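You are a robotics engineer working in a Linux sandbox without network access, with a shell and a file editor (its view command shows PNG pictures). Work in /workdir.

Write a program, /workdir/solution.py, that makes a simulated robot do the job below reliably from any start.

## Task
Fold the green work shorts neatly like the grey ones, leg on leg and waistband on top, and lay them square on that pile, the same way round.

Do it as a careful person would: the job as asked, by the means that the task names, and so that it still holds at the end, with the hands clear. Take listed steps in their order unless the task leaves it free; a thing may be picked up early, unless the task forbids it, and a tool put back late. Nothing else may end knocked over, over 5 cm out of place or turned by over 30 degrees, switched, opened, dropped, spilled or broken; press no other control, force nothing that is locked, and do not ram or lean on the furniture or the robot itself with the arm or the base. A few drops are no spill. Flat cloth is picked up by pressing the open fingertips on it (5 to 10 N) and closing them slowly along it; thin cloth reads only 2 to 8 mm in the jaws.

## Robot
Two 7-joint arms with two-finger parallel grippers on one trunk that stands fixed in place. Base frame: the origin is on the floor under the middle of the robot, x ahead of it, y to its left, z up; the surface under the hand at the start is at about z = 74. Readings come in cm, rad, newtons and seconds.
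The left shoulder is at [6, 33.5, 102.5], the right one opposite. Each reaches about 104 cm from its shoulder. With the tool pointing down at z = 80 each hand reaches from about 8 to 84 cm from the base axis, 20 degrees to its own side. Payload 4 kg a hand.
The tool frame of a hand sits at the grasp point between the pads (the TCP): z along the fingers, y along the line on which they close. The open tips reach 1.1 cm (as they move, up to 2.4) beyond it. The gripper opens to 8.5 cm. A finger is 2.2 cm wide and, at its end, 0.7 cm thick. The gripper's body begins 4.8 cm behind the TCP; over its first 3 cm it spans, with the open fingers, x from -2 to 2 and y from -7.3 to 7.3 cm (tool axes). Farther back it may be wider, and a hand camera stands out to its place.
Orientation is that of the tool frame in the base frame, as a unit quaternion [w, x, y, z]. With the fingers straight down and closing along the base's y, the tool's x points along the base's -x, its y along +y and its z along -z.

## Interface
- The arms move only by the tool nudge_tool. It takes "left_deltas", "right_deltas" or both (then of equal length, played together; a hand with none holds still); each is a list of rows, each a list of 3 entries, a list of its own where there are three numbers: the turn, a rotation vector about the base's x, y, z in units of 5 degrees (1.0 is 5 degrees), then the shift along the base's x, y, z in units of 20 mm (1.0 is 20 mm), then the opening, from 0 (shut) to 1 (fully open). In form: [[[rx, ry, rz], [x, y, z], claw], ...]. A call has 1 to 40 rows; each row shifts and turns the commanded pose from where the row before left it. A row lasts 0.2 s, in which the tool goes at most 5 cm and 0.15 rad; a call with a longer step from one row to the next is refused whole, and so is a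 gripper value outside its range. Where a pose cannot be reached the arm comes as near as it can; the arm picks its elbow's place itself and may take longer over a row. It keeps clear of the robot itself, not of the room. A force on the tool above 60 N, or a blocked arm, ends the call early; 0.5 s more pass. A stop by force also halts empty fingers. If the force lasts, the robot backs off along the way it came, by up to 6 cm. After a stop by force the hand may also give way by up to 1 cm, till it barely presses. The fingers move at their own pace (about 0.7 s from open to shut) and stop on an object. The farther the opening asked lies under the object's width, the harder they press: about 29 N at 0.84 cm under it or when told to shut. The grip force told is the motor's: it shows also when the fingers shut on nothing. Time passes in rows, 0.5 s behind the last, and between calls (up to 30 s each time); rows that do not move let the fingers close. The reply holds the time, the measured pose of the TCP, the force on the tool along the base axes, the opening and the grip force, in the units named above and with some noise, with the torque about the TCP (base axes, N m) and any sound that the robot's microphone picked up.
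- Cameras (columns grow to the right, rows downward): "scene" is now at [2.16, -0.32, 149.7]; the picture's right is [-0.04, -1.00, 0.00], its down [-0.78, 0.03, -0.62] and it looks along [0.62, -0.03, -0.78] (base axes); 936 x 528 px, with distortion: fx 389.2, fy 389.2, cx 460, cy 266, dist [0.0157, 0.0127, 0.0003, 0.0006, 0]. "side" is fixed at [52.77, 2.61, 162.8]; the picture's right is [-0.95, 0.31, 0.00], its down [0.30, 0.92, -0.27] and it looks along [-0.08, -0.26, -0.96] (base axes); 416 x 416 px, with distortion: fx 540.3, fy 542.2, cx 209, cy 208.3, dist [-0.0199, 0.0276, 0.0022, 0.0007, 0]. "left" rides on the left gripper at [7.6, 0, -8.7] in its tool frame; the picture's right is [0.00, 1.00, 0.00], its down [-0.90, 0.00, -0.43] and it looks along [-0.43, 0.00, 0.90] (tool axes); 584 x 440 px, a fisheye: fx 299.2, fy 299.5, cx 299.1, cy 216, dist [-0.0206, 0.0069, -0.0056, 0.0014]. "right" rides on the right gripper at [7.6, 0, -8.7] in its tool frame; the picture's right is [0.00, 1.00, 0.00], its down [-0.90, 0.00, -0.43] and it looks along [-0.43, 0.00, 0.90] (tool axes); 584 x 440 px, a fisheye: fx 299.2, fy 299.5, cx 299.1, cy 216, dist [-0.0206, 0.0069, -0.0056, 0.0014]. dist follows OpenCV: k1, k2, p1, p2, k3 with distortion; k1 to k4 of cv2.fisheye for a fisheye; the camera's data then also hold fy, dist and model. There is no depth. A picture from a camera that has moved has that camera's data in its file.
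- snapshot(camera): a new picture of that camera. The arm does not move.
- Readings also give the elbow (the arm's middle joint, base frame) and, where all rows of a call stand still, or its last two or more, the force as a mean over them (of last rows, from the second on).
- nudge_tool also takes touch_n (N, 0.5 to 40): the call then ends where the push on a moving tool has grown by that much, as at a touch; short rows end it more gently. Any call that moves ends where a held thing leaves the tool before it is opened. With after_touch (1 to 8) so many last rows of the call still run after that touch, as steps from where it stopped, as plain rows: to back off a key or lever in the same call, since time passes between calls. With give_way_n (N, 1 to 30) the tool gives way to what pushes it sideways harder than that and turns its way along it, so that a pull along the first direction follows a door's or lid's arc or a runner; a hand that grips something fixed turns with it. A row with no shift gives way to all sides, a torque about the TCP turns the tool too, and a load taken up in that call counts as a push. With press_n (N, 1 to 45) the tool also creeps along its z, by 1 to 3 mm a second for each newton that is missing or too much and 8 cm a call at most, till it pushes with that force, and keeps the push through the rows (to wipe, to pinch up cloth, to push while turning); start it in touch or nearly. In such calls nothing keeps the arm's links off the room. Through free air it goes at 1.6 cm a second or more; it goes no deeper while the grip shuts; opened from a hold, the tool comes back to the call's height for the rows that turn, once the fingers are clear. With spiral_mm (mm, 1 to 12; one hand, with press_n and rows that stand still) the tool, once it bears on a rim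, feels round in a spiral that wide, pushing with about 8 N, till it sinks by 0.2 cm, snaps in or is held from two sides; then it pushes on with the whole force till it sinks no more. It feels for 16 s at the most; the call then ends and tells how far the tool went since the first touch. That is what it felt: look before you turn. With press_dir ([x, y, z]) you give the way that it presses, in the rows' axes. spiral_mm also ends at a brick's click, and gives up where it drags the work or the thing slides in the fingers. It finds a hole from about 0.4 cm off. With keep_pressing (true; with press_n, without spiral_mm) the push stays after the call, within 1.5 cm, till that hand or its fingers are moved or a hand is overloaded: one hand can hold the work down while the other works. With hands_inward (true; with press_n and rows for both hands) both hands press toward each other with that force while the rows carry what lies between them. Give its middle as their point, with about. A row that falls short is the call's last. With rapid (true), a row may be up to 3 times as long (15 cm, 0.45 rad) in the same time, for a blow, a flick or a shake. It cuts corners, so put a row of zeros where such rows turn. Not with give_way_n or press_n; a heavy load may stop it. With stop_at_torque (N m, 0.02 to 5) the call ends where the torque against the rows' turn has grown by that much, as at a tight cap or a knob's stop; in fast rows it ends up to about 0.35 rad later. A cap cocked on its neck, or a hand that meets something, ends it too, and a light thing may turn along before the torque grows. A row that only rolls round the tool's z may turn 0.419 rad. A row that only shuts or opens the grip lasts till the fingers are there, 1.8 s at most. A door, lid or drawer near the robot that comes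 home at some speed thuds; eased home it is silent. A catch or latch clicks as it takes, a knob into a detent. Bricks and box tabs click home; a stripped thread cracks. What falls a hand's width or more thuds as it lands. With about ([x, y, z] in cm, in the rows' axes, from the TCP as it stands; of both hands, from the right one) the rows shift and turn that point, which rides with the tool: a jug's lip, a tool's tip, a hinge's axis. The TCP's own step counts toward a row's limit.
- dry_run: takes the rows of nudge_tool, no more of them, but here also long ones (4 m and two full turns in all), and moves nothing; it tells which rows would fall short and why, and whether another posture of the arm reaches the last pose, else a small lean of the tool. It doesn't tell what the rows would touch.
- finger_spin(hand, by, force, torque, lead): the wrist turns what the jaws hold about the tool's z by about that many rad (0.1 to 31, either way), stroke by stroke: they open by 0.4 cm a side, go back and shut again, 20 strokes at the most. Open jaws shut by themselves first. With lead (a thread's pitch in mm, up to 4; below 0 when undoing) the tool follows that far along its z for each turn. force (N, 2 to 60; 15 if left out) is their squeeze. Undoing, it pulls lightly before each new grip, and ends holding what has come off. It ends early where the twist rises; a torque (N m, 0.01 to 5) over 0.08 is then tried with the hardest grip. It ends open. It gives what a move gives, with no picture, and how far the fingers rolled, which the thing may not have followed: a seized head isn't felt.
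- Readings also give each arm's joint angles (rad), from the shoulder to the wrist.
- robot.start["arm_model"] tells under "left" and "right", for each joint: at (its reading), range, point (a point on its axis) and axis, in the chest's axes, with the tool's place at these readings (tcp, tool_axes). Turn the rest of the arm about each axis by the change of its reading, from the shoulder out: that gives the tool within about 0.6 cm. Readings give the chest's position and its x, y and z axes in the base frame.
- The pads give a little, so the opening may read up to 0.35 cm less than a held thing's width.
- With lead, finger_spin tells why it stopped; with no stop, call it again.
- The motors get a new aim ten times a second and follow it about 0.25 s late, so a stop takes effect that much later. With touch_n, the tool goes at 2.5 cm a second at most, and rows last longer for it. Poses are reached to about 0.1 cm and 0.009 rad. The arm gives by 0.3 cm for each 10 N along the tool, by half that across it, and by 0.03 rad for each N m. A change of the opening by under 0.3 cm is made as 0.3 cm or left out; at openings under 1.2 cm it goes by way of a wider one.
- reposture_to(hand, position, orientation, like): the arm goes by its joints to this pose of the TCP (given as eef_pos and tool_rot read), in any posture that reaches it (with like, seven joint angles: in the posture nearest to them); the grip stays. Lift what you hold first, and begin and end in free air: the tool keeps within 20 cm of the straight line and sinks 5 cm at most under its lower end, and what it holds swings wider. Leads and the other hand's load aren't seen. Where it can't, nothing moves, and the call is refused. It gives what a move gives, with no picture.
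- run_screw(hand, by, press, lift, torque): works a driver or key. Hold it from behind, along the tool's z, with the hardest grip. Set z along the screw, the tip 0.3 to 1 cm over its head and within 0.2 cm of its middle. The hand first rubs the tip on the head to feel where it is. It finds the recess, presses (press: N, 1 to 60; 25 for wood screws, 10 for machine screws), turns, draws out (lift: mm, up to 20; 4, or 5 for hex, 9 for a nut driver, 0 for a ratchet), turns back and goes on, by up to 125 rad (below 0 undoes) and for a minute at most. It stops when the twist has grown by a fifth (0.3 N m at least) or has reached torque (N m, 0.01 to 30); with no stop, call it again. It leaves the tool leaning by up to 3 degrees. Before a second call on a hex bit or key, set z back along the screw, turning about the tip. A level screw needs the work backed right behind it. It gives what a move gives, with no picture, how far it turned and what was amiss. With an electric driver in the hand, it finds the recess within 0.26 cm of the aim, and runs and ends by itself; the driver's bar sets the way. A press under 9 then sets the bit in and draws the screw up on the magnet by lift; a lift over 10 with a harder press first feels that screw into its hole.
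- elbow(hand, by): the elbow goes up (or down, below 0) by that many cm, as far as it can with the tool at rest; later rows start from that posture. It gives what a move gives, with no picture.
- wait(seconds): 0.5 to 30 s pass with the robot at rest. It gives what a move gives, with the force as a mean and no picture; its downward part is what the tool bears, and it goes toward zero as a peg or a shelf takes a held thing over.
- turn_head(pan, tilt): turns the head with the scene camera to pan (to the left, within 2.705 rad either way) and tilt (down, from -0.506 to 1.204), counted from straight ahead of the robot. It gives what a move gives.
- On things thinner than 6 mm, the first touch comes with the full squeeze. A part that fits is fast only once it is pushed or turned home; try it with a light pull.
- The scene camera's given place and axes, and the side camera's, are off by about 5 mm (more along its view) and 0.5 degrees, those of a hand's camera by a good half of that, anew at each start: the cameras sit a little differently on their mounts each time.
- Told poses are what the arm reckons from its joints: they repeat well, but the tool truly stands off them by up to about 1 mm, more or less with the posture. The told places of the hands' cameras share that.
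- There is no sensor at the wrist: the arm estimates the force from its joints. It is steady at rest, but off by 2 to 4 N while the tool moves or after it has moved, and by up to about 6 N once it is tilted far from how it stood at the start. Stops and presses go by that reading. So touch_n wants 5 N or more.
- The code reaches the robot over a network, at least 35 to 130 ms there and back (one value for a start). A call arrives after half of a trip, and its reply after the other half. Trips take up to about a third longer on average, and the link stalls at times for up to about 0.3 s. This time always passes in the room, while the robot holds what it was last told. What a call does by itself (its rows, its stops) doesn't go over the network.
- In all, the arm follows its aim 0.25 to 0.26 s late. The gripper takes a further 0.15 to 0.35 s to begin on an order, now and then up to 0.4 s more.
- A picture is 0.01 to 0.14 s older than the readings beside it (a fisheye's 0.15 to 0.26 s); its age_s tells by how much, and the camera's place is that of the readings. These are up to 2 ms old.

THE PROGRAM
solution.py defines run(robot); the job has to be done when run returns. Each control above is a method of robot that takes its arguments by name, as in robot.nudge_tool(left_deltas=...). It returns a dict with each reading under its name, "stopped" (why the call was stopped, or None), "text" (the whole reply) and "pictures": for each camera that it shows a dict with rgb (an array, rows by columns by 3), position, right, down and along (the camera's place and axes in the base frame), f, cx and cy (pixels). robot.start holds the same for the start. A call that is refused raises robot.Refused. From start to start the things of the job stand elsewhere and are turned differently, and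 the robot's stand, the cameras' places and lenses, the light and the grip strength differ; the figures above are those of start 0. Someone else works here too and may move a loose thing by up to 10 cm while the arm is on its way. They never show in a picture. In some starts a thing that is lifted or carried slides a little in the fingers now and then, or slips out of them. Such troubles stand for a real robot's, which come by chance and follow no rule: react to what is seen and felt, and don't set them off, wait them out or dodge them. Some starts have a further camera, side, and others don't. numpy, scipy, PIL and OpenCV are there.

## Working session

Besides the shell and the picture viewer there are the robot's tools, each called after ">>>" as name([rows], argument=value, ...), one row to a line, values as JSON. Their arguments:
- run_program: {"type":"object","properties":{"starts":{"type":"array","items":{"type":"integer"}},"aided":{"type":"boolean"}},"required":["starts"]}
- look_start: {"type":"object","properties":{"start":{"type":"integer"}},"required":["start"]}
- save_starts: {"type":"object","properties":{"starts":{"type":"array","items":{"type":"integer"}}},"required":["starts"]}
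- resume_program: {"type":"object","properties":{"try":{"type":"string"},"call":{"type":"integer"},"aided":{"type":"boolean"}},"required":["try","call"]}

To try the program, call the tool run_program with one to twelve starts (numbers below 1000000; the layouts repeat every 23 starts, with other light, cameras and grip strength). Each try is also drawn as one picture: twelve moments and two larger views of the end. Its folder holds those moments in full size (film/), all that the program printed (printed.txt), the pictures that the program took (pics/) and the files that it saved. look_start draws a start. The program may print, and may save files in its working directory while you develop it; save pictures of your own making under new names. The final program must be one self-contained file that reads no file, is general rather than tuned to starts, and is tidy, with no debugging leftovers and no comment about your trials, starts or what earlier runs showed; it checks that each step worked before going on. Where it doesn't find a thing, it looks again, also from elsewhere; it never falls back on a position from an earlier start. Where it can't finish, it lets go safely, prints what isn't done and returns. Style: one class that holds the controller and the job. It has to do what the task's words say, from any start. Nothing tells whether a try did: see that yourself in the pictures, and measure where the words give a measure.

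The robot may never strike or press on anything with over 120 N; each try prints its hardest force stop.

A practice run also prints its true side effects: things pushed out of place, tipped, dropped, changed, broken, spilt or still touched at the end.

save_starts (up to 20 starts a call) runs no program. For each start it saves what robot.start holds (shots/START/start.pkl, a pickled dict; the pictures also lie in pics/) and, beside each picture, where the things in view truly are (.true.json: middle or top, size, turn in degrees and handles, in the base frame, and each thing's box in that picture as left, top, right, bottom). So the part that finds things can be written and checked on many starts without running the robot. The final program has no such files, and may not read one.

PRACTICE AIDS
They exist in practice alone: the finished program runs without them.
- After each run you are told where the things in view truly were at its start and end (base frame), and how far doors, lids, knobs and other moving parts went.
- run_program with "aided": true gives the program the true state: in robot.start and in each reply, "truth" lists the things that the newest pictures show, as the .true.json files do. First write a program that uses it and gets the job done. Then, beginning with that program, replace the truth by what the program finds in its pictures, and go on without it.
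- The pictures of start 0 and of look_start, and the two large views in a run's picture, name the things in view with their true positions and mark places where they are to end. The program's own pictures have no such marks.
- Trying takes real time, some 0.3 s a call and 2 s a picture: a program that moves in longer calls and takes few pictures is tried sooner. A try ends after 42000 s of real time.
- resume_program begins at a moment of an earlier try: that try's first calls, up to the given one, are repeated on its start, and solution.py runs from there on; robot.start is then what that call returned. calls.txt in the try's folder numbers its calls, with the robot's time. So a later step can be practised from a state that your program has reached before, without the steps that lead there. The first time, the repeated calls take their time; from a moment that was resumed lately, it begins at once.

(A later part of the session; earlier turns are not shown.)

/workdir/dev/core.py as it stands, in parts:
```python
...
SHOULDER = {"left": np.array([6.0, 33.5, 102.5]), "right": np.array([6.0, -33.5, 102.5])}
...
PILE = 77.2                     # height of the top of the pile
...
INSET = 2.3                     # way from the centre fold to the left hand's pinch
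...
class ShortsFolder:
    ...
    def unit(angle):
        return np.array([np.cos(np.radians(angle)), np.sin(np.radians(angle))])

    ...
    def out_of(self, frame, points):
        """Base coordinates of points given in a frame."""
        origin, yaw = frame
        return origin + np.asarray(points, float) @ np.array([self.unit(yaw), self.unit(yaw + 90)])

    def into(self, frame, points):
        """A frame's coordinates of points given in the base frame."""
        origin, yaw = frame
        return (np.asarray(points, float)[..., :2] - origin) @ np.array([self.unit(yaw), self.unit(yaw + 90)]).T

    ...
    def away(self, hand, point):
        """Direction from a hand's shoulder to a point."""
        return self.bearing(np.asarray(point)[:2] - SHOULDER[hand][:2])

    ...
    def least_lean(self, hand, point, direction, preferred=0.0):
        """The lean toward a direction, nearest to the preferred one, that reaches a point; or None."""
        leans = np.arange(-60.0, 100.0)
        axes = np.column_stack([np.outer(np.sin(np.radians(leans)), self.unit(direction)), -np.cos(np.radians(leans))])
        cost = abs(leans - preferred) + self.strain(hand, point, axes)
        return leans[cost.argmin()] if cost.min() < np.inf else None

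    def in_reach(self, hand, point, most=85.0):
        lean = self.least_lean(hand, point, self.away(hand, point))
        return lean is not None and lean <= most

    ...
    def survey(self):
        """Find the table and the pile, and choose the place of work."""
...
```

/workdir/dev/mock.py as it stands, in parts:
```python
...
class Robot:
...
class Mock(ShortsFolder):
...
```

```bash
cd /workdir && cat dev/src/30_spread.py dev/src/40_fold.py
```

```text
    # ------------------------------------------------------------------ survey

    def survey(self):
        """Find the table and the pile, and choose the place of work."""
        cameras = [self.robot.start["pictures"]["scene"]]
        for apart, point in ((41, [55, -14]), (18, [50, -40]), (41, [55, 15]), (18, [35, -50])):
            self.move({hand: self.pose_at(hand, [38, apart * side, 96], (apart - 21) * side) for hand, side in SIDE.items()})
            self.untwist(HANDS)
            self.turn_head(np.array([*point, TABLE]))
            cameras.append(self.look("scene"))
            if self.find_table(cameras):
                break
        else:
            raise RuntimeError("the table with the shorts is not in sight")
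        self.measure_pile(*self.out_of(self.table, [[23, 25 - self.table_width], [50, 30 - self.table_width], [25, -45]]))
        self.crease = self.choose_crease()
        ahead, aside = self.into(self.table, self.crease[0])
        self.work = (self.out_of(self.table, [min(ahead, 14), aside]), self.table[1])
        self.note("work", self.into(self.table, self.crease[0]), self.crease[1] - self.table[1], self.runway(self.crease)[1],
                  "pile", self.into(self.table, self.pile["frame"][0]), self.pile["frame"][1] - self.table[1])
        return self.take_corner

    def measure_pile(self, *places):
        """Look for the pile at places with the right hand's camera, and measure it from right above."""
        self.opening["right"] = JAW
        for middle in places:
            for _ in range(4):
                shape = self.inspect("right", "grey", middle, PILE, self.table[1])
                if shape is None or shape["area"] < 200:
                    break
                expected, middle = middle, shape["cells"].mean(0)
                if np.linalg.norm(middle - expected) < 5:
                    self.pile = self.measure_parcel(shape)
                    return
        raise RuntimeError("the pile is not in sight")

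    def runway(self, crease):
        """The line along which the shorts are trailed onto the table, as a frame at its near end,
        and its length. It runs at a slant, which draws the hem of the lower leg out sideways."""
        frame, steps = (self.out_of(crease, [-9, 0]), crease[1] - 28), np.arange(60.0)
        distances = [np.linalg.norm(self.out_of(frame, np.column_stack([steps, np.full_like(steps, side * SEAM / 2)]))
                                    - SHOULDER[hand][:2], axis=1) for hand, side in SIDE.items()]
        return frame, steps[np.max(distances, axis=0) < 97].max(initial=0)

    def choose_crease(self):
        """The frame in which the spread shorts are on the free table and best within reach."""
        pile = self.into(self.table, self.pile["frame"][0])[1]

        def score(crease):
            ends = {hand: self.out_of(crease, [-9, 21 * side]) for hand, side in SIDE.items()}
            waist, hem = (self.into(self.table, self.out_of(crease, points)) for points in ([[0, 23], [18, 23]], [[0, -23], [30, -25]]))
            margins = [waist[0, 0] - 5, hem[0, 0] - 5, *(-6 - waist[:, 1]), *(hem[:, 1] - pile), (self.runway(crease)[1] - 46) / 3,
                       *((end[0] - 20) / 2 for end in ends.values()),
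                       *((np.linalg.norm(end - SHOULDER[hand][:2]) - 22) / 2 for hand, end in ends.items()),
                       (99 - np.linalg.norm(self.out_of(crease, [30, -23]) - SHOULDER["right"][:2])) / 2]
            return -np.exp(-np.array(margins)).sum()

        return max(((self.out_of(self.table, [ahead, pile / 2 + aside]), self.table[1] + turn)
                    for turn in range(0, 21, 2) for ahead in range(6, 24) for aside in range(-8, 1)), key=score)

    # --------------------------------------------------------------- spreading

    def take_corner(self):
        """Take the sharpest tip of the shorts that is easy to get at, however they lie; with the
        left hand unless they are on the pile's side. Later tries go deeper into the cloth, where
        a narrow pinch takes the top layer alone."""
        self.park()
        middle = self.overview(TABLE + 3)["cells"].mean(0)
        hand = "left" if self.into(self.pile["frame"], middle)[1] > 0 and self.in_reach("left", [*middle, TABLE], 35) else "right"
        shape = self.inspect(hand, "green", middle, self.ground(middle) + 0.7, radius=40)
        ahead, aside = self.into(self.table, shape["edge"]).T
        easy = (ahead > 2) & (aside < -7) & (np.linalg.norm(shape["edge"] - SHOULDER[hand][:2], axis=1) < 96)
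        if easy.any():
            shape["edge"] = shape["edge"][easy]
        attempt = self.tries["take_corner"] % 3
        opening, inside = (4.2 + 0.5 * attempt, 4.2) if self.ground(middle) == PILE else [(6.2, 3.9), (4.2, 0.9), (5.2, 2.4)][attempt]
        self.pinch_tips({hand: self.tip_of(shape)}, opening, inside)
        return self.take_lowest

    def hang(self, hand, wanted):
        """Let the shorts hang from one hand over the place on the table that is nearest to the
        wanted one and in reach of both hands; gives that place and how far down they hang."""
        def cost(place):
            own, other = (np.linalg.norm(self.out_of(self.table, place) - SHOULDER[name][:2]) for name in (hand, OTHER[hand]))
            return np.linalg.norm(np.subtract(place, wanted)) + 20 * max(0, own - 93, other - 88)

        if OTHER[hand] in self.held:
            self.release([OTHER[hand]])
        self.park()
        now, place = self.pose_now(hand), np.array(min(itertools.product(range(16, 46), range(-50, -17)), key=cost))
        top = self.holding(hand, self.spot(self.table, *place, 146), self.table[1] - 90 * SIDE[hand])
        rise = self.pose_at(hand, [*(now[:2] + top[:2]) / 2, max(now[2] + 5, 108)], now[3])
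        self.move({hand: [self.raised(now, 5), rise, top] if now[2] < 120 else top}, rest=2)
        return place, self.silhouette()[:, 0].max()

    def trail(self, hand, places):
        """Take one hand through places over the table, with the cloth trailing behind it."""
        points = [self.spot(self.table, *place) for place in places]
        behind = self.bearing(points[0] - points[-1])
        self.move({hand: [self.holding(hand, point, behind) for point in points]}, pace=4.2)
        return behind

    def take_lowest(self):
        """Let the shorts hang from the newest grip, trail their lowest tip on the table and take it.
        The hand goes farther than it sinks, so that the tip doesn't stay tucked under."""
        if self.tries["take_lowest"] % 6 == 0:
            return self.put_down
        hand = list(self.held)[-1]
        start, length = self.hang(hand, (42, -34 - 16 * SIDE[hand]))
        ends = np.column_stack([np.arange(16, 40), np.full(24, min(start[1] + 40 * SIDE[hand], -7))])
        end = ends[np.linalg.norm(self.out_of(self.table, ends) - SHOULDER[hand][:2], axis=1).clip(0, 44).argmax()]
        touch, drop = min(TABLE + length + 2, 143), np.clip(np.linalg.norm(end - start) - 15, 20, 30)
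        behind = self.trail(hand, [(*start, touch), (*(start + end) / 2, touch - 0.38 * drop), (*end, max(touch - drop, 92))])
        tip = self.tip_of(self.overview(), (behind + self.wrap(self.table[1] - 90 * SIDE[hand], behind)) / 2,
                          near=self.out_of(self.table, start), within=26)
        self.pinch_tips({OTHER[hand]: tip}, inside=1.6 if self.tries["take_lowest"] % 3 else 3.5)
        return self.stretch

    def stretch(self):
        """Draw the two tips apart: how far the cloth sags between them and to which side its bulk
        hangs tell which corners they are."""
        first = np.clip(self.span(), 24, 34)
        self.lift(4)
        self.carry([self.bar(self.work, 26, 0, 135, first)])
        self.carry([self.bar(self.work, 26, 0, 135, SEAM - 1)], pace=1.5, rest=2, touch_n=12)
        if self.span() < SEAM - 3:
            return self.take_lowest
        down, aside = self.silhouette().T
        taut = down[abs(aside) < 4].min(initial=50) < 5
        self.note("drape", self.span(), down[abs(aside) < 4].min(initial=50), down.max(), aside[down > min(32, down.max() - 1)].mean(), len(down) / 4)
        if down.max() < (50 if taut else 42) or len(down) * VIEW_CELL ** 2 < (1200 if taut else 850):
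            return self.take_lowest
        bulk = aside[down > 32].mean()
        if taut:
            return self.turn_over if bulk > -3 else self.hand_over
        if abs(bulk) < 4.5:
            return self.take_waist
        return self.take_apex if bulk > 0 else self.hand_over

    def lay_roughly(self, hand, least_slant):
        """Trail what hangs between the hands onto the table and free a hand. The trail is as near,
        as slanted and as short as that hand needs to reach its far end."""
        def on_trail(ahead, slant, way, aside=0.0):
            return self.out_of((self.out_of(self.work, [ahead, 23]), self.work[1] - slant), [way, aside])

        def cost(choice):
            ahead, slant, way = choice
            beyond = np.linalg.norm(on_trail(*choice, -5 - 6 * SIDE[hand]) - SHOULDER[hand][:2]) - 90
            return 10 * max(0, beyond) + slant - 3 * way - ahead

        span, nearest = self.span() - 2, 8 - self.into(self.table, self.work[0])[0]
        ahead, slant, way = min(itertools.product(np.linspace(4, nearest, 4), range(least_slant, 50, 5), range(26, 41, 2)), key=cost)
        self.note("rough", ahead, slant, way)
        stations = [self.bar((on_trail(ahead, slant, share * way), self.work[1] - share * max(0, 2 * slant - 50)), 0, -span / 2, height, span)
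                    for share, height in ((0.75, 133), (1, 123), (0.9, 123 - 0.2 * way), (0.38, 123 - 0.7 * way), (0, 123 - way))]
        stations[-1][hand][2] = 83
        self.carry(stations, pace=4.2)
        self.release([hand])

    def take_apex(self):
        """Held by a waist corner (left) and the far hem corner, the shorts hang in a point: the other hem corner."""
        if self.tries["take_apex"] % 3 == 0:
            return self.take_lowest
        self.lay_roughly("right", 25)
        self.pinch_tips({"right": self.tip_of(self.overview(), self.work[1])}, opening=5.5, inside=1.8)
        return self.stretch

    def take_waist(self):
        """Held by both hem corners, the shorts hang with the waist down."""
        if self.tries["take_waist"] % 3 == 0:
            return self.take_lowest
        self.lay_roughly("left", 0)
        self.pinch_tips({"left": self.tip_of(self.overview(), self.work[1] + 30)})
        return self.stretch

    def put_down(self):
        """Let the shorts sink onto the free table in a heap, for a fresh start."""
        hand = list(self.held)[-1]
        place, _ = self.hang(hand, (38, -34))
        self.trail(hand, [(*place, 135), (22, -28, TABLE + 5)])
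        self.release([hand])
        return self.take_corner

    def hand_over(self):
        """The right hand has a waist corner: lay it down for the left hand."""
        (ahead, aside), length = self.hang("right", (45, -38))
        self.trail("right", [(ahead, aside, min(TABLE + length, 143)), (min(ahead, 35), -22, 110), (26, -30, 92), (18, -42, TABLE + 1.5)])
        corner = self.pose_now("right")[:2]
        self.release(["right"])
        self.park()
        self.pinch_tips({"left": self.tip_of(self.overview(), near=corner, within=10)})
        return self.take_lowest

    # ----------------------------------------------------------------- folding

    def lay_leg(self):
        """Held by one side seam, the shorts hang open: swing the lower leg out and trail it on the
        table until it lies flat. Raising the hem first makes the waistband hang straight."""
        crease, (runway, far) = self.crease, self.runway(self.crease)
        self.carry([self.bar(self.work, 22, 0, 137, SEAM, 15)], back=80, rest=4)
        self.carry([self.bar(runway, far - 1, 0, 138, SEAM, 2), self.bar(runway, far - 2, 0, 129, SEAM),
                    self.bar(runway, 0.7 * far, 0, 121, SEAM),
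                    self.bar((self.out_of(runway, [18, 2]), crease[1] - 18), 0, 0, 106, SEAM, 4),
                    self.bar(crease, -9, 0, TABLE + 20, SEAM, 10)], back=80)
        self.leg = self.leg_between(*self.out_of(crease, LANDING))

    def turn_over(self):
        """Change to the corners of the other leg, which lie flat and can be taken by their very tips."""
        self.lay_leg()
        return self.take_seam

    def take_seam(self):
        """Put the held seam down, well in from the table's edge, and take the other one."""
        ahead = max(-4, 8 - self.into(self.table, self.out_of(self.crease, [0, 20]))[0])
        self.carry([self.bar((self.out_of(self.crease, [ahead, 20]), self.crease[1] + 13), 0, -20.5, TABLE + 4, 41)], back=80)
        self.release(HANDS)
        self.pinch_tips({hand: (self.out_of(self.leg, CORNER[hand]), self.crease[1] - 135 * side) for hand, side in SIDE.items()},
                        opening=4.6, inside=1.2, reverse=30)
        self.lift(4)
        self.note("span", self.span())
        return self.lay_again if abs(self.span() - SEAM - 1) < 3 else self.stretch

    def lay_again(self):
        self.carry([self.bar((self.crease[0], self.crease[1] + 8), 14, 0, 100, SEAM, 8), self.bar(self.work, 20, 0, 122, SEAM, 12)], back=80)
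        self.lay_leg()
        return self.fold_legs

    def leg_between(self, waist, hem):
        """The frame of a leg whose outer corners are at these points."""
        yaw = self.bearing(hem - waist) - self.bearing(LEG[6] - LEG[1])
        return self.out_of(((waist + hem) / 2, yaw), -(LEG[1] + LEG[6]) / 2), yaw

    def fold_legs(self):
        """Lay the held leg on the other, the waist corner first, so that the curved seam rolls out flat."""
        def go(left, right):
            self.move({hand: [self.holding(hand, self.spot(self.leg, down, out, TABLE + height), self.leg[1] - 90 + 45 * SIDE[hand])
                              for down, out, height in path] for hand, path in zip(HANDS, (left, right))}, pace=3)

        corners = {hand: self.out_of(self.leg, CORNER[hand]) for hand in HANDS}
        go([(1.5, 0, 14), (1, 5, 13), (1, 9, 12)], [(45, 0, 25), (44.5, 8, 22), (44, 17, 18)])
        shapes = {hand: self.close_view(hand, corners[hand], 30) for hand in HANDS}
        waist, hem = (self.tip_of(shapes[hand], near=corners[hand], within=12)[0] for hand in HANDS)
        self.leg = self.leg_between(waist, hem)
        hem_line = self.depth_in(shapes["right"], self.out_of(self.leg, np.linspace(LEG[6], LEG[7], 7)[1:5]))
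        self.note("close", self.into(self.crease, waist), self.into(self.crease, hem), np.linalg.norm(waist - hem), hem_line)
        if np.linalg.norm(waist - hem) < SEAM + 1 or hem_line.min() < -2.2:
            print("The lower leg doesn't lie flat.")
            return self.take_seam
        go([(1, 15.3, 6.5)] + [(1, 16.8, 1.6)] * 3, [(43.3, 25, 13), (39.5, 25.5, 11), (41, 27, 6), (44, 28, 1.6)])
        self.release(HANDS)
        return self.check_legs

    def check_legs(self):
        """See whether the legs lie on each other; if not, lift the upper one again."""
        self.park()
        self.measure_pile(self.out_of(self.pile["frame"], [12, -13]))
        shape = self.inspect("right", "green", self.out_of(self.leg, [24, 14]), TABLE + 0.7, self.leg[1] + 90)
        self.leg, depths = self.fit_leg(shape, self.leg)
        self.note("half", shape["area"], *[np.array([depth.min(), depth.max()]) for depth in depths])
        misfit = abs(np.hstack(depths)).max()
        if misfit < 2.3:
            return self.take_middle
        print("The legs don't lie evenly on each other.")
        if misfit > 8:
            return self.take_corner
        self.pinch_tips({"left": (self.out_of(self.leg, LEG[1]), self.leg[1] - 45), "right": (self.out_of(self.leg, LEG[6]), self.leg[1] - 135)},
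                        opening=4.0, inside=3.0, reverse=30)
        return self.stretch

    def take_middle(self):
        """Pinch both legs at each end of the line of the second fold; lifted there, they hang folded."""
        outward, options = self.leg[1] + 90, {hand: [] for hand in HANDS}
        points = dict(zip(HANDS, self.out_of(self.leg, [[self.pile["length"] - 1.1, INSET], [self.pile["length"] - 0.4, 25]])))
        for hand, turn, lean in itertools.product(HANDS, range(0, 71, 10), (0, 14, 20, 26, 32)):
            with contextlib.suppress(RuntimeError):
                pose = self.touch_pose(hand, points[hand], outward - turn * SIDE[hand], WIDE, 6.0, give=0, preferred=lean, reverse=99)
                options[hand].append((turn ** 2 / 30, pose))
        if not all(options.values()):
            raise RuntimeError("the hands cannot get at the fold")
        poses = self.roomiest(options)
        self.note("middle", *[np.array([self.wrap(p[3] - outward), np.linalg.norm(p[4:]), self.skeleton(h, p)[1]]) for h, p in poses.items()])
        self.opening.update(left=WIDE, right=WIDE)
        for hand in reversed(HANDS):
            self.travel({hand: poses[hand]})
        self.shut_on_cloth({hand: self.raised(pose, -5) for hand, pose in poses.items()}, 8.0)
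        self.held = {hand: outward + 90 * (SIDE[hand] - 1) - pose[3] for hand, pose in poses.items()}
        self.check_hold()
        return self.lay_on_pile

    def descent(self, span):
        """Places for both hands that trail the hanging fold onto the pile, waistband first, and drag
        it smooth. Where an arm is too short for the pile's far end they come in at a slant, and the
        right hand lags behind, higher up, by as much as keeps the cloth square to the pile."""
        pile, aside = self.pile["frame"], -INSET - 0.4 - 0.02 * self.wrap(self.held["left"])
        ends = dict(zip(HANDS, self.out_of(pile, [[WIDE / 2 + 0.2, aside], [WIDE / 2 - 0.4, aside - span]])))
        nearer = (ends["left"] - way * self.unit(self.away("left", ends["left"])) for way in np.arange(0, 4, 0.25))
        ends["left"] = next((end for end in nearer if self.in_reach("left", [*end, PILE + 3])), ends["left"])
        for drag, slant in [(drag, 0) for drag in (5, 4, 3, 2)] + [(0, slant) for slant in range(0, 50, 2)]:
            along, far = self.unit(pile[1] + slant), self.unit(slant) @ [self.pile["length"] - 2, INSET] + drag
            lags = {"left": 0, "right": span * self.unit(slant)[1]}
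            slope = [0, 6 + drag / 3, 16 + drag, 25 + drag, 60], PILE + np.array([2.3 + 0.06 * slant, 9.8, 16.5, 24.3, 59.3])
            stations = [{hand: np.array([*ends[hand] + max(0, way + lag) * along, np.interp(way + lag, *slope)]) for hand, lag in lags.items()}
                        for way in (far, 16 + drag, 6, 0, min(0, 6 - lags["right"]), -lags["right"])]
            if all(self.in_reach(hand, point, 74 - 2 * drag) for points in stations for hand, point in points.items()):
                self.note("swing", drag, slant, self.into(pile, ends["left"]))
                return stations
        raise RuntimeError("the pile is out of the hands' reach")

    def lay_on_pile(self):
        """Lift the fold, so that the shorts hang doubled, carry them over and lay them on the pile."""
        def on_the_way(share, height):
            place = start["left"][:2] + share * (over["left"] - start["left"])[:2]
            rise = share * (over["right"] - over["left"])[2]
            first, last = (self.bearing(ends["right"] - ends["left"]) for ends in (start, over))
            ridge = np.sqrt(span ** 2 - rise ** 2) * self.unit(first + share * self.wrap(last - first))
            return {"left": np.array([*place, height]), "right": np.array([*place + ridge, height + rise])}

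        start, span = {hand: self.pose_now(hand)[:3] for hand in HANDS}, self.span() - 1
        stations = self.descent(span)
        over = stations[0]
        self.lift(5)
        self.carry([on_the_way(*stage) for stage in ((0, 95), (0.2, 102), (0.5, 105), (0.75, 105), (1, 105))], pace=3.5, rest=3)
        cells = self.silhouette()
        self.note("parcel", cells[:, 0].max(), len(cells) / 4)
        if cells[:, 0].max() - (over["right"] - over["left"])[2] / 2 > self.pile["length"] + 5:
            raise RuntimeError("the fold has fallen open")
        self.carry(stations, pace=3)
        self.release(HANDS, 3.5)
        self.move({hand: self.hover_over(self.pose_now(hand)) for hand in HANDS})
        return self.check_pile

    def check_pile(self):
        """Measure how the shorts lie on the pile; begin again if they aren't square on it."""
        pile = self.pile["frame"]
        self.park()
        self.opening["right"] = JAW
        shape = self.inspect("right", "green", self.out_of(pile, [13, -14]), PILE + 1.2, pile[1])
        parcel = self.measure_parcel(shape, pile[1])
        outline, own = self.into(pile, shape["edge"]), self.into(parcel["frame"], shape["edge"])
        edges = np.array([outline.min(0) - [0, -self.pile["width"] - 0.5], outline.max(0) - [self.pile["length"] + 1, 0.3]])
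        sticking_out = max(-own[:, 0].min(), own[:, 1].max(), own[:, 0].max() - parcel["length"])
        self.note("final", self.into(pile, parcel["frame"][0]), parcel["frame"][1] - pile[1], parcel["length"], parcel["width"], parcel["skew"],
                  "edges", edges, "out", sticking_out, shape["area"])
        if abs(edges).max() > 2.3 or abs(edges[1] - edges[0]).max() > 2.4 or sticking_out > 1.5 or abs(parcel["skew"]) > 7:
            raise RuntimeError("the shorts don't lie square on the pile")
        return None
```

View /workdir/out/a.png

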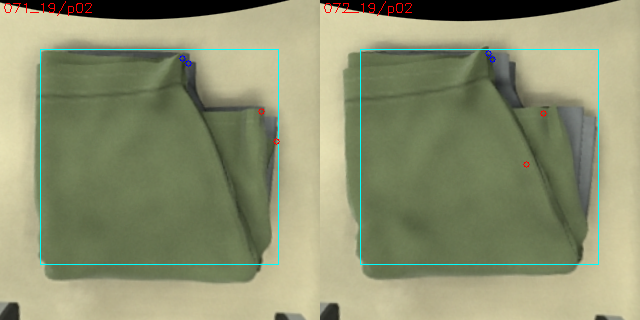

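```bash
cd /workdir && cat dev/mock.py dev/t_mid.py dev/mk2.sh dev/ed.py; ls dev; cat dev/fn.sh dev/lg.sh
```

```text
"""kinematic mock: python dev/mock.py [layouts]"""
import sys,pickle,traceback,numpy as np,cv2
sys.path.insert(0,'/workdir/dev')
from scipy.spatial.transform import Rotation as Rot
import core
from core import *
T=pickle.load(open('/workdir/dev/tables.pkl','rb'))
class Robot:
    class Refused(Exception): pass
    def __init__(s,n):
        s.start=pickle.load(open(f'/workdir/shots/{n}/start.pkl','rb')); s.st={k:v for k,v in s.start.items() if k!='pictures'}; s.st['stopped']=None; s.t=0; s.warn={}; s.c=None; s.limit=None
    def nudge_tool(s,**k):
        st=dict(s.st); st['stopped']=None
        H=[h for h in HANDS if h+'_deltas' in k]; n=len(k[H[0]+'_deltas']); assert 1<=n<=40 and all(len(k[h+'_deltas'])==n for h in H)
        for i in range(n):
            for h in H:
                r,d,g=k[h+'_deltas'][i]; r=np.radians(np.array(r)*5); d=np.array(d)*2
                if np.linalg.norm(r)>.15 or np.linalg.norm(d)>5 or not 0<=g<=1: raise s.Refused(f'{r} {d} {g}')
                q=st[h+'_tool_rot']; R=Rot.from_rotvec(r)*Rot.from_quat([*q[1:],q[0]]); q=R.as_quat()
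                st[h+'_tool_rot']=[q[3],*q[:3]]; st[h+'_eef_pos']=p=np.array(st[h+'_eef_pos'])+d; st[h+'_finger_gap']=max(.4,g*8.5)
                w=p-30.95*R.apply([0,0,1])-SHOULDER[h]; sp=np.linalg.norm(w)
                up=np.degrees(np.arcsin(w[2]/sp)+np.arccos(np.clip((sp**2+42**2-31.4**2)/(2*sp*42),-1,1)))
                rel=abs(s.c.wrap(s.c.heading[h]-s.c.away(h,p)))
                for name,v,lim in (('far',sp,73.0),('steep',up,88),('near',-sp,-25),('body',-np.hypot(*p[:2]),-20)):
                    if v>lim: key=(s.c.step_name,h[0],name); s.warn[key]=max(s.warn.get(key,-99),round(v))
            s.t+=.2
            old=s.c.reading; s.c.reading=st; Q={h:s.c.pose_now(h) for h in HANDS}; gp=s.c.gap_between(Q); s.c.reading=old
            for h in HANDS:
                a,b=s.c.skeleton(h,Q[h])
                nk=np.hypot(a[:,0],a[:,1])[a[:,2]>115].min(initial=99)
                if nk<14: key=(s.c.step_name,h[0],'NECK'); s.warn[key]=min(s.warn.get(key,99),round(nk))
                if b<12: key=(s.c.step_name,h[0],'bend'); s.warn[key]=min(s.warn.get(key,99),round(b))
            if gp<15: key=(s.c.step_name,'gap'); s.warn[key]=min(s.warn.get(key,99),round(gp))
            if 'touch_n' in k and s.limit and np.linalg.norm(st['left_eef_pos']-st['right_eef_pos'])>s.limit: st['stopped']='touch'; break
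        s.t+=.6; s.st=st; return st
    def reposture_to(s,**k): return s.st
    def turn_head(s,**k): s.t+=1; return s.st
    def snapshot(s,camera): return {'pictures':s.start['pictures']}
class Mock(ShortsFolder):
    step_name=''
    def gap_between(s,Q): a,b=(s.skeleton(h,Q[h])[0] for h in HANDS); return np.linalg.norm(a[:,None]-b,axis=2).min()
    def find_table(s,c): s.table,s.table_width=T[s.n]; return True
    def poly(s,P):
        corner=P.min(0)-20; m=np.zeros(tuple(np.int32((np.ptp(P,axis=0)+40)/CELL)),np.uint8); cv2.fillPoly(m,[np.int32((P-corner)/CELL)[:,::-1]],1)
        m,o=s.largest(m); cells=corner+np.argwhere(m)*CELL
        d=cv2.distanceTransform(m,cv2.DIST_L2,5)-cv2.distanceTransform(1-m,cv2.DIST_L2,5)
        return dict(corner=corner,cells=cells,cover=cells,edge=corner+o*CELL,area=len(cells)*CELL**2,depth=cv2.GaussianBlur(d*CELL,(0,0),1.))
    def flat(s,u): return (s.out_of(s.work,[u+17.8,27.8]),s.work[1]-90+14)
    def shape_of(s,camera,colour,centre,radius,height): return s.poly(SHAPES(s,colour))
    def silhouette(s):
        if s.step_name in('take_lowest','hand_over'): return np.array([[65,0.]])
        if s.step_name=='lay_on_pile': return np.array([[d,a] for d in np.arange(0,24,.5) for a in np.arange(-14,14,.5)])
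        if 'take_apex' in s.seq: return np.array([[54,13],[20,-13.],[0 if s.span()>40 else 10,0]]+[[20,0]]*6600)
        return np.array([[44,13],[20,-13.],[15,0]]+[[20,0]]*5000)
    def hang(s,*a): r=super().hang(*a); s.place=r[0]; s.notes.append(('hang',r[0])); return r
    def note(s,*v):
        s.notes.append(v)
    def do(s,step):
        s.step_name=step.__name__; s.seq.append(s.step_name)
        if len(s.seq)>40: return None
        try: return step()
        except RuntimeError as e: s.robot.warn['FAIL '+s.step_name]=str(e); raise SystemExit
exec(open('/workdir/dev/mock_shapes.py').read())
if __name__=='__main__':
  for n in [int(a) for a in sys.argv[1:]] or range(23):
    r=Robot(n); c=Mock(r); r.c=c; c.n=n; c.notes=[]; c.seq=[]
    try: c.run()
    except SystemExit: pass
    print(n,f't={r.t:.0f}',c.seq[-1],*[np.round(np.hstack(v[1:4])).astype(int).tolist() for v in c.notes if v[0] in SHOW],*[f"{'.'.join(k) if isinstance(k,tuple) else k}={v}" for k,v in r.warn.items()])
import sys; sys.path.insert(0,'/workdir/dev')
from t_low import *
def states(globs,step):
    for f in sorted(g for a in globs for g in glob.glob(f'runs/{a}/ck*.pkl')):
        n,st=pickle.load(open(f,'rb'))
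        if n==step: s=ShortsFolder(R); s.__dict__.update(st); yield f,s
if __name__=='__main__':
  for f,s in states(sys.argv[1:],'take_middle'):
    out=s.leg[1]+90; pts=dict(zip(HANDS,s.out_of(s.leg,[[25.3,INSET],[26,25]]))); O={h:[] for h in HANDS}
    for h,turn,lean in itertools.product(HANDS,range(0,81,10),(-10,0,8,14,20,26,32,38)):
        try: p=s.touch_pose(h,pts[h],out-turn*SIDE[h],WIDE,6.,give=0,preferred=lean,reverse=99); O[h].append((turn,round(np.linalg.norm(p[4:])),*s.skeleton(h,p)))
        except RuntimeError: pass
    print(f[5:],'out %.0f awayR %.0f awayL %.0f dR %.0f dL %.0f'%(out,s.away('right',pts['right']),s.away('left',pts['left']),*[np.linalg.norm(pts[h]-SHOULDER[h][:2]) for h in('right','left')]))
    for rt in (0,10):
        line=''
        for lt in (0,20,30,40,50,60,70):
            c=[(round(np.linalg.norm(l[2][:,None]-r[2],axis=2).min(),1),l[1],round(l[3]),r[1],round(r[3])) for l in O['left'] for r in O['right'] if l[0]==lt and r[0]==rt and l[3]>32 and r[3]>22]
            if c: m=max(c); line+=f' | {lt}: {m[0]} L{m[1]}/{m[2]} R{m[3]}/{m[4]}'
        print('  rt',rt,line)
#!/bin/bash
# mk2.sh 'python dict or list of dicts (cycled per run)' [extra.py]
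cd /workdir; cat dev/src/*.py > dev/core.py; cat dev/core.py dev/wrap.py > solution.py; echo 0 > dev/cnt
cat >> solution.py <<F
CFG=${1:-dict()}
if isinstance(CFG,list):
    _k=int(open('/workdir/dev/cnt').read()); open('/workdir/dev/cnt','w').write(str(_k+1)); CFG=CFG[_k%len(CFG)]
F
[ -n "$2" ] && cat $2 >> solution.py; python -m py_compile solution.py
def sub(f,a,b):
    f='/workdir/dev/src/'+{'h':'00_head','m':'10_motion','s':'20_sight','p':'30_spread','f':'40_fold','j':'90_job'}[f]+'.py'
    s=open(f).read(); assert s.count(a)==1,(f,a,s.count(a)); open(f,'w').write(s.replace(a,b))
def method(f,name,text):
    """replace a whole method"""
    import re
    f='/workdir/dev/src/'+{'h':'00_head','m':'10_motion','s':'20_sight','p':'30_spread','f':'40_fold','j':'90_job'}[f]+'.py'
    s=open(f).read(); a=s.index(f'    def {name}('); m=re.search(r'\n(    def |    @|    # ---|\ndef )',s[a:]); b=a+m.start()+1 if m else len(s)
    open(f,'w').write(s[:a]+(text.strip('\n')+'\n\n' if text else '')+s[b:])
a.py
arms.py
cnt
cnt_e17
cnt_e18
cnt_e21
col.py
core.py
crop.py
e1.py
e10.py
e11.py
e12.py
e13.py
e14.py
e15.py
e16.py
e17.py
e18.py
e19.py
e2.py
e20.py
e21.py
e22.py
e23.py
e3.py
e4.py
e5.py
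e6.py
e7.py
e8.py
e9.py
ed.py
fin.py
fn.sh
frames.py
full.py
geo.py
grips.py
lg.sh
lib.py
mk.sh
mk2.sh
mock.py
mock_shapes.py
mont.py
pile.py
press.py
raw.py
sheet.py
sil.py
src
src_v1
src_v2
src_v3
src_v4
t_cls.py
t_col.py
t_fin.py
t_gap.py
t_lay.py
t_low.py
t_mid.py
t_opt.py
t_survey.py
t_tab.py
tables.pkl
top.py
tt.py
v.sh
wrap.py
x1.py
x2.py
x3.py
x4.py
x5.py
x6.py
x7.py
x_des.py
x_mid.py
x_one.py
z.py
for d in runs/$1; do grep -h -E "# (half|middle|swing|final)" $d/log.txt | sed -E 's/, /,/g; s/ +# / /' | awk -v d=$d '/half/{h=$2" "$3" "$11} /middle/{m=$0} /swing/{s=$0} /final/{print substr(d,6),h,m,s,$0}'; done
#!/bin/bash
# brief logs of a run: lg.sh 034 [starts]
r=$1; shift; ds=""; if [ $# -eq 0 ]; then ds=$(ls -d runs/${r}_*); else for s in $@; do ds="$ds runs/${r}_start$s"; done; fi
for d in $ds; do echo "#### $d"; python - $d/log.txt <<'P'
import sys,re
L=open(sys.argv[1]).read().split('\n'); out=''
for i,l in enumerate(L):
    if l.startswith('=='): out+='\n'+l.replace(' at call','')[3:]+':'
    elif l.startswith('   #'): out+=' |'+l[4:].replace(', ',',')
    elif l.startswith('!!') or 'Error' in l or 'File' in l or l=='END': out+='\n   '+l
    elif ' P ' in l and ' P ' not in L[min(i+1,len(L)-1)]: out+=' g='+'/'.join(re.findall(r'g([\d.]+)',l))
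    if re.match(r'  \d+ t=',l):
        t=re.sub(r'^  \d+ t=\S+ ','',re.sub(r'.*g[\d.]+ ','',l)).strip()
        if t and 'changed by as much' not in t: out+=' <'+l.split()[0]+' '+t[:130]+'>'
print(out[1:])
P
done
```

```bash
cd /workdir && bash dev/fn.sh '06[456]*'
```

```text
064_start0 1125.5 [0.1,1.9] [-0.6,0.4]  middle -30.0 35.0 20.2  swing 0 [3.5,-2.8]  final [0.7,0.6] -0.0 27.3 29.6 1.0 edges [[0.2,1.1],[0.9,0.6]] out 0.7 727.3
064_start18 1200.5 [0.1,1.4] [-0.2,1.2]  middle -50.0 35.0 17.3  swing 0 [3.5,-2.8]  final [2.2,1.4] -2.8 26.6 32.8 -2.3 edges [[0.7,-2.2],[1.5,0.8]] out 0.9 762.0
064_start22 1162.0 [0.5,1.3] [-0.3,0.6]  middle -50.0 50.0 19.9  swing 8 [3.5,-2.8]  final [1.1,2.9] -1.4 25.0 29.8 0.5 edges [[0.4,2.4],[-1.2,2.7]] out 1.0 721.8
064_start3 1096.2 [-0.0,1.4] [-0.6,0.3]  middle -20.0 35.0 19.5  swing 0 [3.5,-2.8]  final [-0.3,-1.2] 0.3 26.7 28.3 2.3 edges [[-0.7,0.4],[-0.6,-0.4]] out 1.1 691.2
064_start4 1099.0 [-0.5,0.9] [-0.7,0.6]  middle -20.0 35.0 18.8  swing 0 [3.5,-2.8]  final [0.1,0.0] -0.1 25.0 30.2 0.2 edges [[-0.2,-0.8],[-1.1,-0.0]] out 1.0 690.7
064_start6 1182.6 [0.0,1.2] [-0.0,1.1]  middle 0.0 20.0 21.8  swing 0 [3.5,-2.8]  final [-0.3,-0.0] -0.8 27.1 30.0 -0.1 edges [[-0.9,-0.3],[-0.4,0.2]] out 0.7 743.5
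064_start7 1113.2 [0.1,1.6] [-0.4,0.5]  middle -30.0 35.0 19.5  swing 0 [3.5,-2.8]  final [0.9,1.0] -0.5 25.9 29.9 -1.3 edges [[-0.0,0.4],[-0.4,0.8]] out 0.9 717.2
064_start9 1108.4 [0.2,1.2] [-0.8,0.4]  middle -30.0 50.0 19.8  swing 0 [3.5,-2.8]  final [1.2,1.7] -1.0 25.9 31.3 -4.9 edges [[0.4,-0.4],[-0.1,1.6]] out 0.5 730.4
065_start1 1121.1 [0.2,1.9] [-1.0,0.5]  middle [-30.0,20.0,44.8] [0.0,14.0,38.3]  swing 0 [3.1,-3.2]  final [-1.2,-0.4] 1.4 27.9 28.0 4.1 edges [[-1.4,1.6],[-0.3,0.2]] out 0.8 700.9
065_start11 1146.2 [-0.2,1.3] [-0.4,1.0]  middle [-10.0,20.0,42.6] [10.0,14.0,42.9]  swing 0 [3.5,-2.8]  final [-1.9,-0.1] 0.9 27.2 29.1 1.7 edges [[-2.1,0.7],[-1.6,0.3]] out 0.7 717.0
065_start13 1100.0 [-0.6,1.2] [-0.7,0.5]  middle [0.0,32.0,40.3] [0.0,14.0,52.6]  swing 0 [3.6,-2.6]  final [-0.0,-1.2] -0.5 26.3 27.4 0.8 edges [[-0.3,1.0],[-0.4,-0.7]] out 0.8 678.6
065_start14 1164.4 [-0.1,1.1] [-0.1,1.0]  middle [-10.0,14.0,53.5] [10.0,14.0,32.9]  swing 0 [3.5,-2.8]  final [0.2,0.6] -1.8 26.8 28.9 3.6 edges [[-0.4,1.3],[-0.4,0.9]] out 0.7 702.2
065_start17 1098.6 [-0.2,1.0] [-0.6,0.3]  middle [-10.0,14.0,34.1] [0.0,0.0,73.2]  swing 0 [3.5,-2.8]  final [-0.2,0.1] -0.4 25.5 27.1 3.4 edges [[-0.7,2.4],[-1.7,0.1]] out 0.4 671.5
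065_start21 1178.6 [1.0,2.3] [-0.5,0.5]  middle [-30.0,14.0,59.5] [20.0,14.0,33.2]  swing 2 [3.1,-3.2]  final [-1.3,1.1] -1.1 28.5 29.6 -4.0 edges [[-2.3,1.4],[-0.2,0.8]] out 1.0 721.4
065_start45 1095.1 [-0.5,1.3] [-0.4,0.3]  middle [-40.0,15.0,67.2] [10.0,14.0,34.4]  swing 12 [2.7,-3.4]  final [-1.9,-0.0] 2.4 27.5 27.9 -3.1 edges [[-1.6,2.1],[-0.7,0.8]] out 0.4 694.2
066_start12 1130.9 [-0.6,1.1] [-0.2,0.9]  middle [-10.0,26.0,39.4] [0.0,20.0,38.3]  swing 5 0 [4.0,-2.9]  final [0.2,0.1] 1.3 26.0 30.8 -4.3 edges [[0.0,-0.4],[-0.2,0.7]] out 0.7 706.7
066_start15 1116.0 [0.3,1.5] [-0.5,0.6]  middle [0.0,32.0,37.0] [0.0,0.0,76.6]  swing 5 0 [4.0,-2.7]  final [0.1,0.1] 2.3 25.9 28.8 -1.3 edges [[-0.2,1.9],[-0.4,1.1]] out 0.7 694.8
066_start16 1130.6 [0.6,1.9] [-0.7,0.1]  middle [0.0,32.0,32.7] [0.0,2.0,78.1]  swing 5 0 [4.0,-2.7]  final [0.7,-0.2] 1.3 27.6 29.9 -2.5 edges [[-0.0,0.3],[1.1,0.2]] out 0.9 716.0
066_start18 1174.9 [-0.2,1.3] [-0.3,1.1]  middle [-20.0,32.0,30.3] [30.0,34.0,49.3]  swing 2 0 [4.0,-3.1]  final [-0.2,1.0] 0.0 27.9 29.9 -3.4 edges [[-0.5,1.0],[1.2,1.0]] out 1.3 706.3
066_start19 1142.6 [0.0,1.3] [-0.4,0.7]  middle [-40.0,9.0,71.4] [30.0,14.0,33.4]  swing 0 14 [4.0,-3.5]  final [-2.7,0.4] 2.5 29.6 27.0 -3.7 edges [[-2.6,3.6],[0.3,1.4]] out 0.5 706.4
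066_start2 1149.7 [-0.1,1.7] [-0.5,0.6]  middle [-30.0,11.0,73.1] [10.0,14.0,32.7]  swing 0 0 [4.0,-3.3]  final [-0.8,-0.2] 0.4 28.1 28.9 -1.1 edges [[-0.8,1.1],[0.1,0.1]] out 0.6 729.8
066_start20 1144.7 [-0.2,0.9] [-0.6,0.6]  middle [-20.0,14.0,63.2] [10.0,14.0,35.8]  swing 0 2 [4.0,-3.1]  final [-1.1,-0.2] 3.0 28.6 28.8 -3.6 edges [[-0.8,1.5],[1.1,1.1]] out 0.6 723.8
066_start40 1179.3 [0.3,2.0] [-0.2,1.2]  middle [0.0,32.0,35.1] [0.0,0.0,77.0]  swing 5 0 [4.0,-2.7]  final [0.6,0.4] 0.4 26.0 31.5 -6.3 edges [[-0.2,-1.0],[0.3,1.0]] out 1.1 719.8
066_start44 1167.3 [0.6,2.1] [-0.4,0.6]  middle [-10.0,9.0,75.7] [30.0,14.0,35.0]  swing 0 4 [4.0,-2.9]  final [-1.4,0.4] 1.1 28.9 28.1 -4.2 edges [[-1.5,2.1],[0.9,1.2]] out 0.8 692.0
```

```bash
cd /workdir && cat dev/mock_shapes.py dev/t_lay.py | head -60; cat dev/wrap.py
```

```text
SHOW=('rough','swing')
def SHAPES(s,colour):
    n=s.step_name; W=lambda P:s.out_of(s.work,np.array(P,float))
    PK=np.array([[0,0],[26.4,0],[26.4,-18.5],[20,-20],[20,-29.6],[0,-27.6]])
    if colour=='grey' or n in('check_pile','lay_on_pile'): return s.out_of((s.out_of(s.table,[10.7,-60]),s.table[1]+1),PK)
    if n=='take_corner': return s.out_of(s.table,np.array([[15,-22],[15,-40],[33,-42],[33,-30],[40,-25],[33,-22.]]))
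    if n=='take_lowest': a,b=s.place; k=SIDE[list(s.held)[-1]]; return s.out_of(s.table,np.array([[16,b+38*k],[a-6,b+30*k],[a-2,b+10*k],[a-2,b+2*k],[a-12,b+10*k]],float))
    if n=='take_apex':
        e=s.into(s.work,s.pose_now('left'))[0]; return W([[e,23],s.into(s.work,s.apex),[e,-35]])
    return s.out_of((s.out_of(s.crease,[-3,22.75]),s.crease[1]-87),LEG)
_bar=Mock.bar
def bar(s,frame,ahead,aside,height,*a):
    if height==123: s.apex=s.out_of(frame,[2,0])
    return _bar(s,frame,ahead,aside,height,*a)
Mock.bar=bar
import sys; sys.path.insert(0,'/workdir/dev')
from mock import *
np.set_printoptions(suppress=True,precision=0,linewidth=200)
for n in range(23):
    r=Robot(n); c=Mock(r); r.c=c; c.n=n; c.notes=[]; c.seq=[]; c.survey()
    print(n,'yaw %.0f'%c.table[1],'base',c.into(c.table,[0,0]),'L',c.into(c.table,SHOULDER['left']),'R',c.into(c.table,SHOULDER['right']),'work',c.into(c.table,c.work[0]),'crease',c.into(c.table,c.crease[0]),c.crease[1]-c.table[1],'pile-L %.0f'%np.linalg.norm(c.pile['frame'][0]-SHOULDER['left'][:2]))

# ======== dev wrapper
import pickle,time,json,os,glob,traceback
_LOG=open('log.txt','a')
def P(*a): print(*a,file=_LOG,flush=True)
class Spy:
    def __init__(s,r,n=0): s.r=r; s.n=n; s.start=r.start; s.Refused=r.Refused; s.t0=time.time(); s.truth={}; s.k=0; s.tag=''; s.clock=0; s.owner=None
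    def __getattr__(s,name):
        def f(**k):
            r=getattr(s.r,name)(**k); s.n+=1
            for t in r.get('truth') or []:
                if t['name']=='green shorts': s.truth=t
            if name=='snapshot':
                s.k+=1; cam=k['camera']; pickle.dump(dict(r['pictures'][cam],truth=s.truth,reading={a:b for a,b in s.owner.reading.items() if a not in('pictures','truth')}),open(f'p{s.k:02d}_{cam}_{s.tag}.pkl','wb'))
                P(f'  {s.n} snap p{s.k:02d} {cam}',s.truth.get('own_corners',''),s.truth.get('top_z',''))
            else:
                s.clock=r['clock']; w=[l[:200] for l in r['text'].split('\n') if 'leant' in l or 'reach' in l or 'heard' in l or 'sound' in l or 'left the' in l or 'short' in l and 'shorts' not in l]
                o=s.owner; wall=''
                if o.table is not None:
                    d=o.into(o.table,r['right_elbow'])[1]+o.table_width
                    if d<12: wall=f'ELBOW {d:.0f}'
                for h in HANDS:
                    j=r[h+'_joint angles']; e=r[h+'_elbow']
                    if e[0]<10 and abs(e[1])<16: wall+=f' NECK{h[0]}{np.round(e).tolist()}'
                    if j[1]<0.1 or max(abs(j[0]),abs(j[2]),abs(j[4]),abs(j[6]))>2.95 or abs(j[5])>1.98: wall+=f' J{h[0]}{np.round(j,1).tolist()}'.replace(', ',',')
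                P(f"  {s.n} t={r['clock']:.0f}/{time.time()-s.t0:.0f}",'P' if 'press_n' in k else '',*[f"{h[0]} {np.round(r[h+'_eef_pos'],1).tolist()} F{np.round(r[h+'_wrist_force']).astype(int).tolist()} g{r[h+'_finger_gap']}" for h in HANDS if h+'_deltas' in k],(r['stopped'] or '')[:150],*w,wall)
            return r
        return f
class Dev(ShortsFolder):
    def note(s,*v): P('   #',*[np.round(x,1).tolist() if isinstance(x,(float,np.ndarray,np.floating)) else x for x in v])
    def do(s,step):
        name=step.__name__; sp=s.robot; sp.tag=name; P(f'== {name} at call {sp.n} t={sp.clock:.0f}')
        pickle.dump((name,{k:v for k,v in s.__dict__.items() if k!='robot' and not callable(v)}|{'reading':{k:v for k,v in s.reading.items() if k!='pictures'}}),open(f'ck{sp.n}.pkl','wb'))
        if name in CFG.get('stop',[]) and sp.n>CFG.get('call',-1) or sp.clock>CFG.get('until',1e9): raise SystemExit
        try: return step()
        except RuntimeError as e:
            P('!! FAIL',e); s.fails=getattr(s,'fails',0)+1
            if s.fails>CFG.get('fails',0):
                sp.snapshot(camera='scene'); raise SystemExit
            raise
def run(robot):
    sp=Spy(robot,CFG.get('call',0)); d=Dev(sp); sp.owner=d
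    try:
        if 'try' in CFG:
            name,st=pickle.load(open(f"/workdir/runs/{CFG['try']}/ck{CFG['call']}.pkl",'rb')); d.__dict__.update(st); d.fails=0
            d.survey=getattr(d,CFG.get('step',name))
        d.run()
    except SystemExit: pass
    except Exception: P(traceback.format_exc()); raise
    P('END')
```

```bash
cd /workdir/dev && cp -r src src_v5 && cat > t_des.py <<'E'
import sys; sys.path.insert(0,'/workdir/dev')
from mock import *
np.set_printoptions(suppress=True,precision=0,linewidth=200)
def lean(c,drag,slant,turn=20,span=21.7):
    pile=c.pile['frame']; end=c.out_of(pile,[3.9+.045*turn,-INSET-1.0-.02*turn-.03*slant]); m={'left':0,'right':0}
    nearer = (end - way * c.unit(c.away("left", end)) for way in np.arange(0, 5, 0.25))
    e2 = next((e for e in nearer if c.in_reach("left", [*e, PILE + 3])), end); sh=np.linalg.norm(e2-end); end=e2
    for w,h,k in ((24.8+drag,24.3,1),(max(19,16+drag),16.5,1),(8,9.8,1),(2,5,.7),(0,3.5,-.3),(0,3,0)):
        l=end+w*c.unit(pile[1]+slant); r=l+span*c.unit(pile[1]-91.5+k*slant)
        for hand,p in (('left',l),('right',r)):
            p=[*p,PILE+h]; x=c.least_lean(hand,p,c.away(hand,p)); m[hand]=max(m[hand],199 if x is None else x)
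    return m['left'],m['right'],sh
for n in range(23):
    r=Robot(n); c=Mock(r); r.c=c; c.n=n; c.notes=[]; c.seq=[]; c.survey(); P=c.pile['frame']
    line=''
    for drag in (5,2,-1,-4):
        o=[(abs(s),s,*lean(c,drag,s)) for s in range(-30,50,2)]
        for lim in (64,76):
            k=[x for x in o if max(x[2:4])<=lim]
            line+=' %12s'%('%d:%d/%d'%min(k)[1:4] if k else '-')
        line+=' |'
    print('%2d'%n,'L',c.into(P,SHOULDER['left']),'R',c.into(P,SHOULDER['right']),'short %.1f'%lean(c,0,24,30)[2],line)
E
python t_des.py
```

```text
 0 L [-34.  74.] R [-42.   7.] short 0.0      10:63/33      0:71/31 |      6:63/28      0:68/27 |      0:63/23      0:63/23 |      0:59/18      0:59/18 |
 1 L [-29.  78.] R [-30.  11.] short 0.0      10:64/19      0:71/18 |      6:64/15      0:68/15 |      2:63/13      0:65/13 |      0:61/10      0:61/10 |
 2 L [-25.  86.] R [-23.  19.] short 0.0      20:62/15      8:74/15 |     16:64/13      4:75/14 |     14:64/12      0:75/11 |     12:63/10      0:70/10 |
 3 L [-33.  68.] R [-38.   1.] short 0.0       0:63/22      0:63/22 |      0:58/18      0:58/18 |      0:53/14      0:53/14 |      0:49/12      0:49/12 |
 4 L [-23.  61.] R [-35.  -5.] short 0.0       0:38/15      0:38/15 |      0:35/13      0:35/13 |      0:32/10      0:32/10 |       0:29/8       0:29/8 |
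 5 L [-35.  62.] R [-72.   7.] short 0.0             -    -22:69/75 |            -    -14:59/74 |    -20:56/63     -4:49/74 |    -10:47/64      0:43/70 |
 6 L [-47.  53.] R [-34. -13.] short 0.0       0:64/13      0:64/13 |      0:58/11      0:58/11 |       0:53/8       0:53/8 |       0:48/6       0:48/6 |
 7 L [-30.  73.] R [-43.   8.] short 0.0       4:63/34      0:67/33 |      0:62/29      0:62/29 |      0:58/24      0:58/24 |      0:54/20      0:54/20 |
 8 L [-40.  93.] R [-31.  26.] short 4.5             -     30:73/22 |            -     28:76/20 |            -     28:73/17 |            -     26:74/15 |
 9 L [-25.  75.] R [-42.  10.] short 0.0       0:62/33      0:62/33 |      0:58/29      0:58/29 |      0:54/24      0:54/24 |      0:51/20      0:51/20 |
10 L [-26.  87.] R [-41.  22.] short 0.0      22:63/41     12:73/42 |     20:64/38      8:75/38 |     18:64/35      4:76/34 |     16:64/31      0:75/29 |
11 L [-19.  74.] R [-29.   7.] short 0.0       0:52/14      0:52/14 |      0:49/12      0:49/12 |      0:46/10      0:46/10 |       0:43/8       0:43/8 |
12 L [-32.  71.] R [-43.   5.] short 0.0       2:64/33      0:66/33 |      0:61/28      0:61/28 |      0:57/24      0:57/24 |      0:53/20      0:53/20 |
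13 L [-26.  65.] R [-33.  -2.] short 0.0       0:47/15      0:47/15 |      0:44/12      0:44/12 |      0:40/10      0:40/10 |       0:37/8       0:37/8 |
14 L [-23.  78.] R [-23.  11.] short 0.0       2:64/12      0:66/12 |      0:62/10      0:62/10 |       0:58/8       0:58/8 |       0:54/6       0:54/6 |
15 L [-35.  61.] R [-33.  -6.] short 0.0       0:54/14      0:54/14 |      0:50/11      0:50/11 |       0:46/9       0:46/9 |       0:42/7       0:42/7 |
16 L [-22.  58.] R [-23.  -9.] short 0.0        0:33/5       0:33/5 |       0:30/3       0:30/3 |       0:27/1       0:27/1 |       0:24/0       0:24/0 |
17 L [-39.  60.] R [-30.  -6.] short 0.0       0:59/11      0:59/11 |       0:54/8       0:54/8 |       0:49/6       0:49/6 |       0:45/4       0:45/4 |
18 L [-23.  69.] R [-63.  15.] short 0.0             -     -2:51/76 |    -14:55/63      0:46/69 |      0:43/64      0:43/64 |      0:40/57      0:40/57 |
19 L [-40.  82.] R [-27.  16.] short 0.0      34:62/15     22:76/17 |     32:63/14     20:74/15 |     30:64/12     16:76/13 |     28:64/11     12:76/11 |
20 L [-38.  79.] R [-32.  12.] short 0.0      26:64/22     14:76/23 |     24:63/19     12:73/19 |     22:63/16      6:76/15 |     18:64/14      0:76/12 |
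21 L [-42.  75.] R [-28.  10.] short 0.0      28:62/15     16:74/15 |     24:64/13     12:74/13 |     22:63/11      6:76/11 |      18:64/9       0:75/8 |
22 L [-32.  89.] R [-29.  22.] short 0.0      32:63/22     22:73/24 |     32:62/19     20:73/21 |     30:64/17     16:76/19 |     30:63/15     14:75/16 |
```

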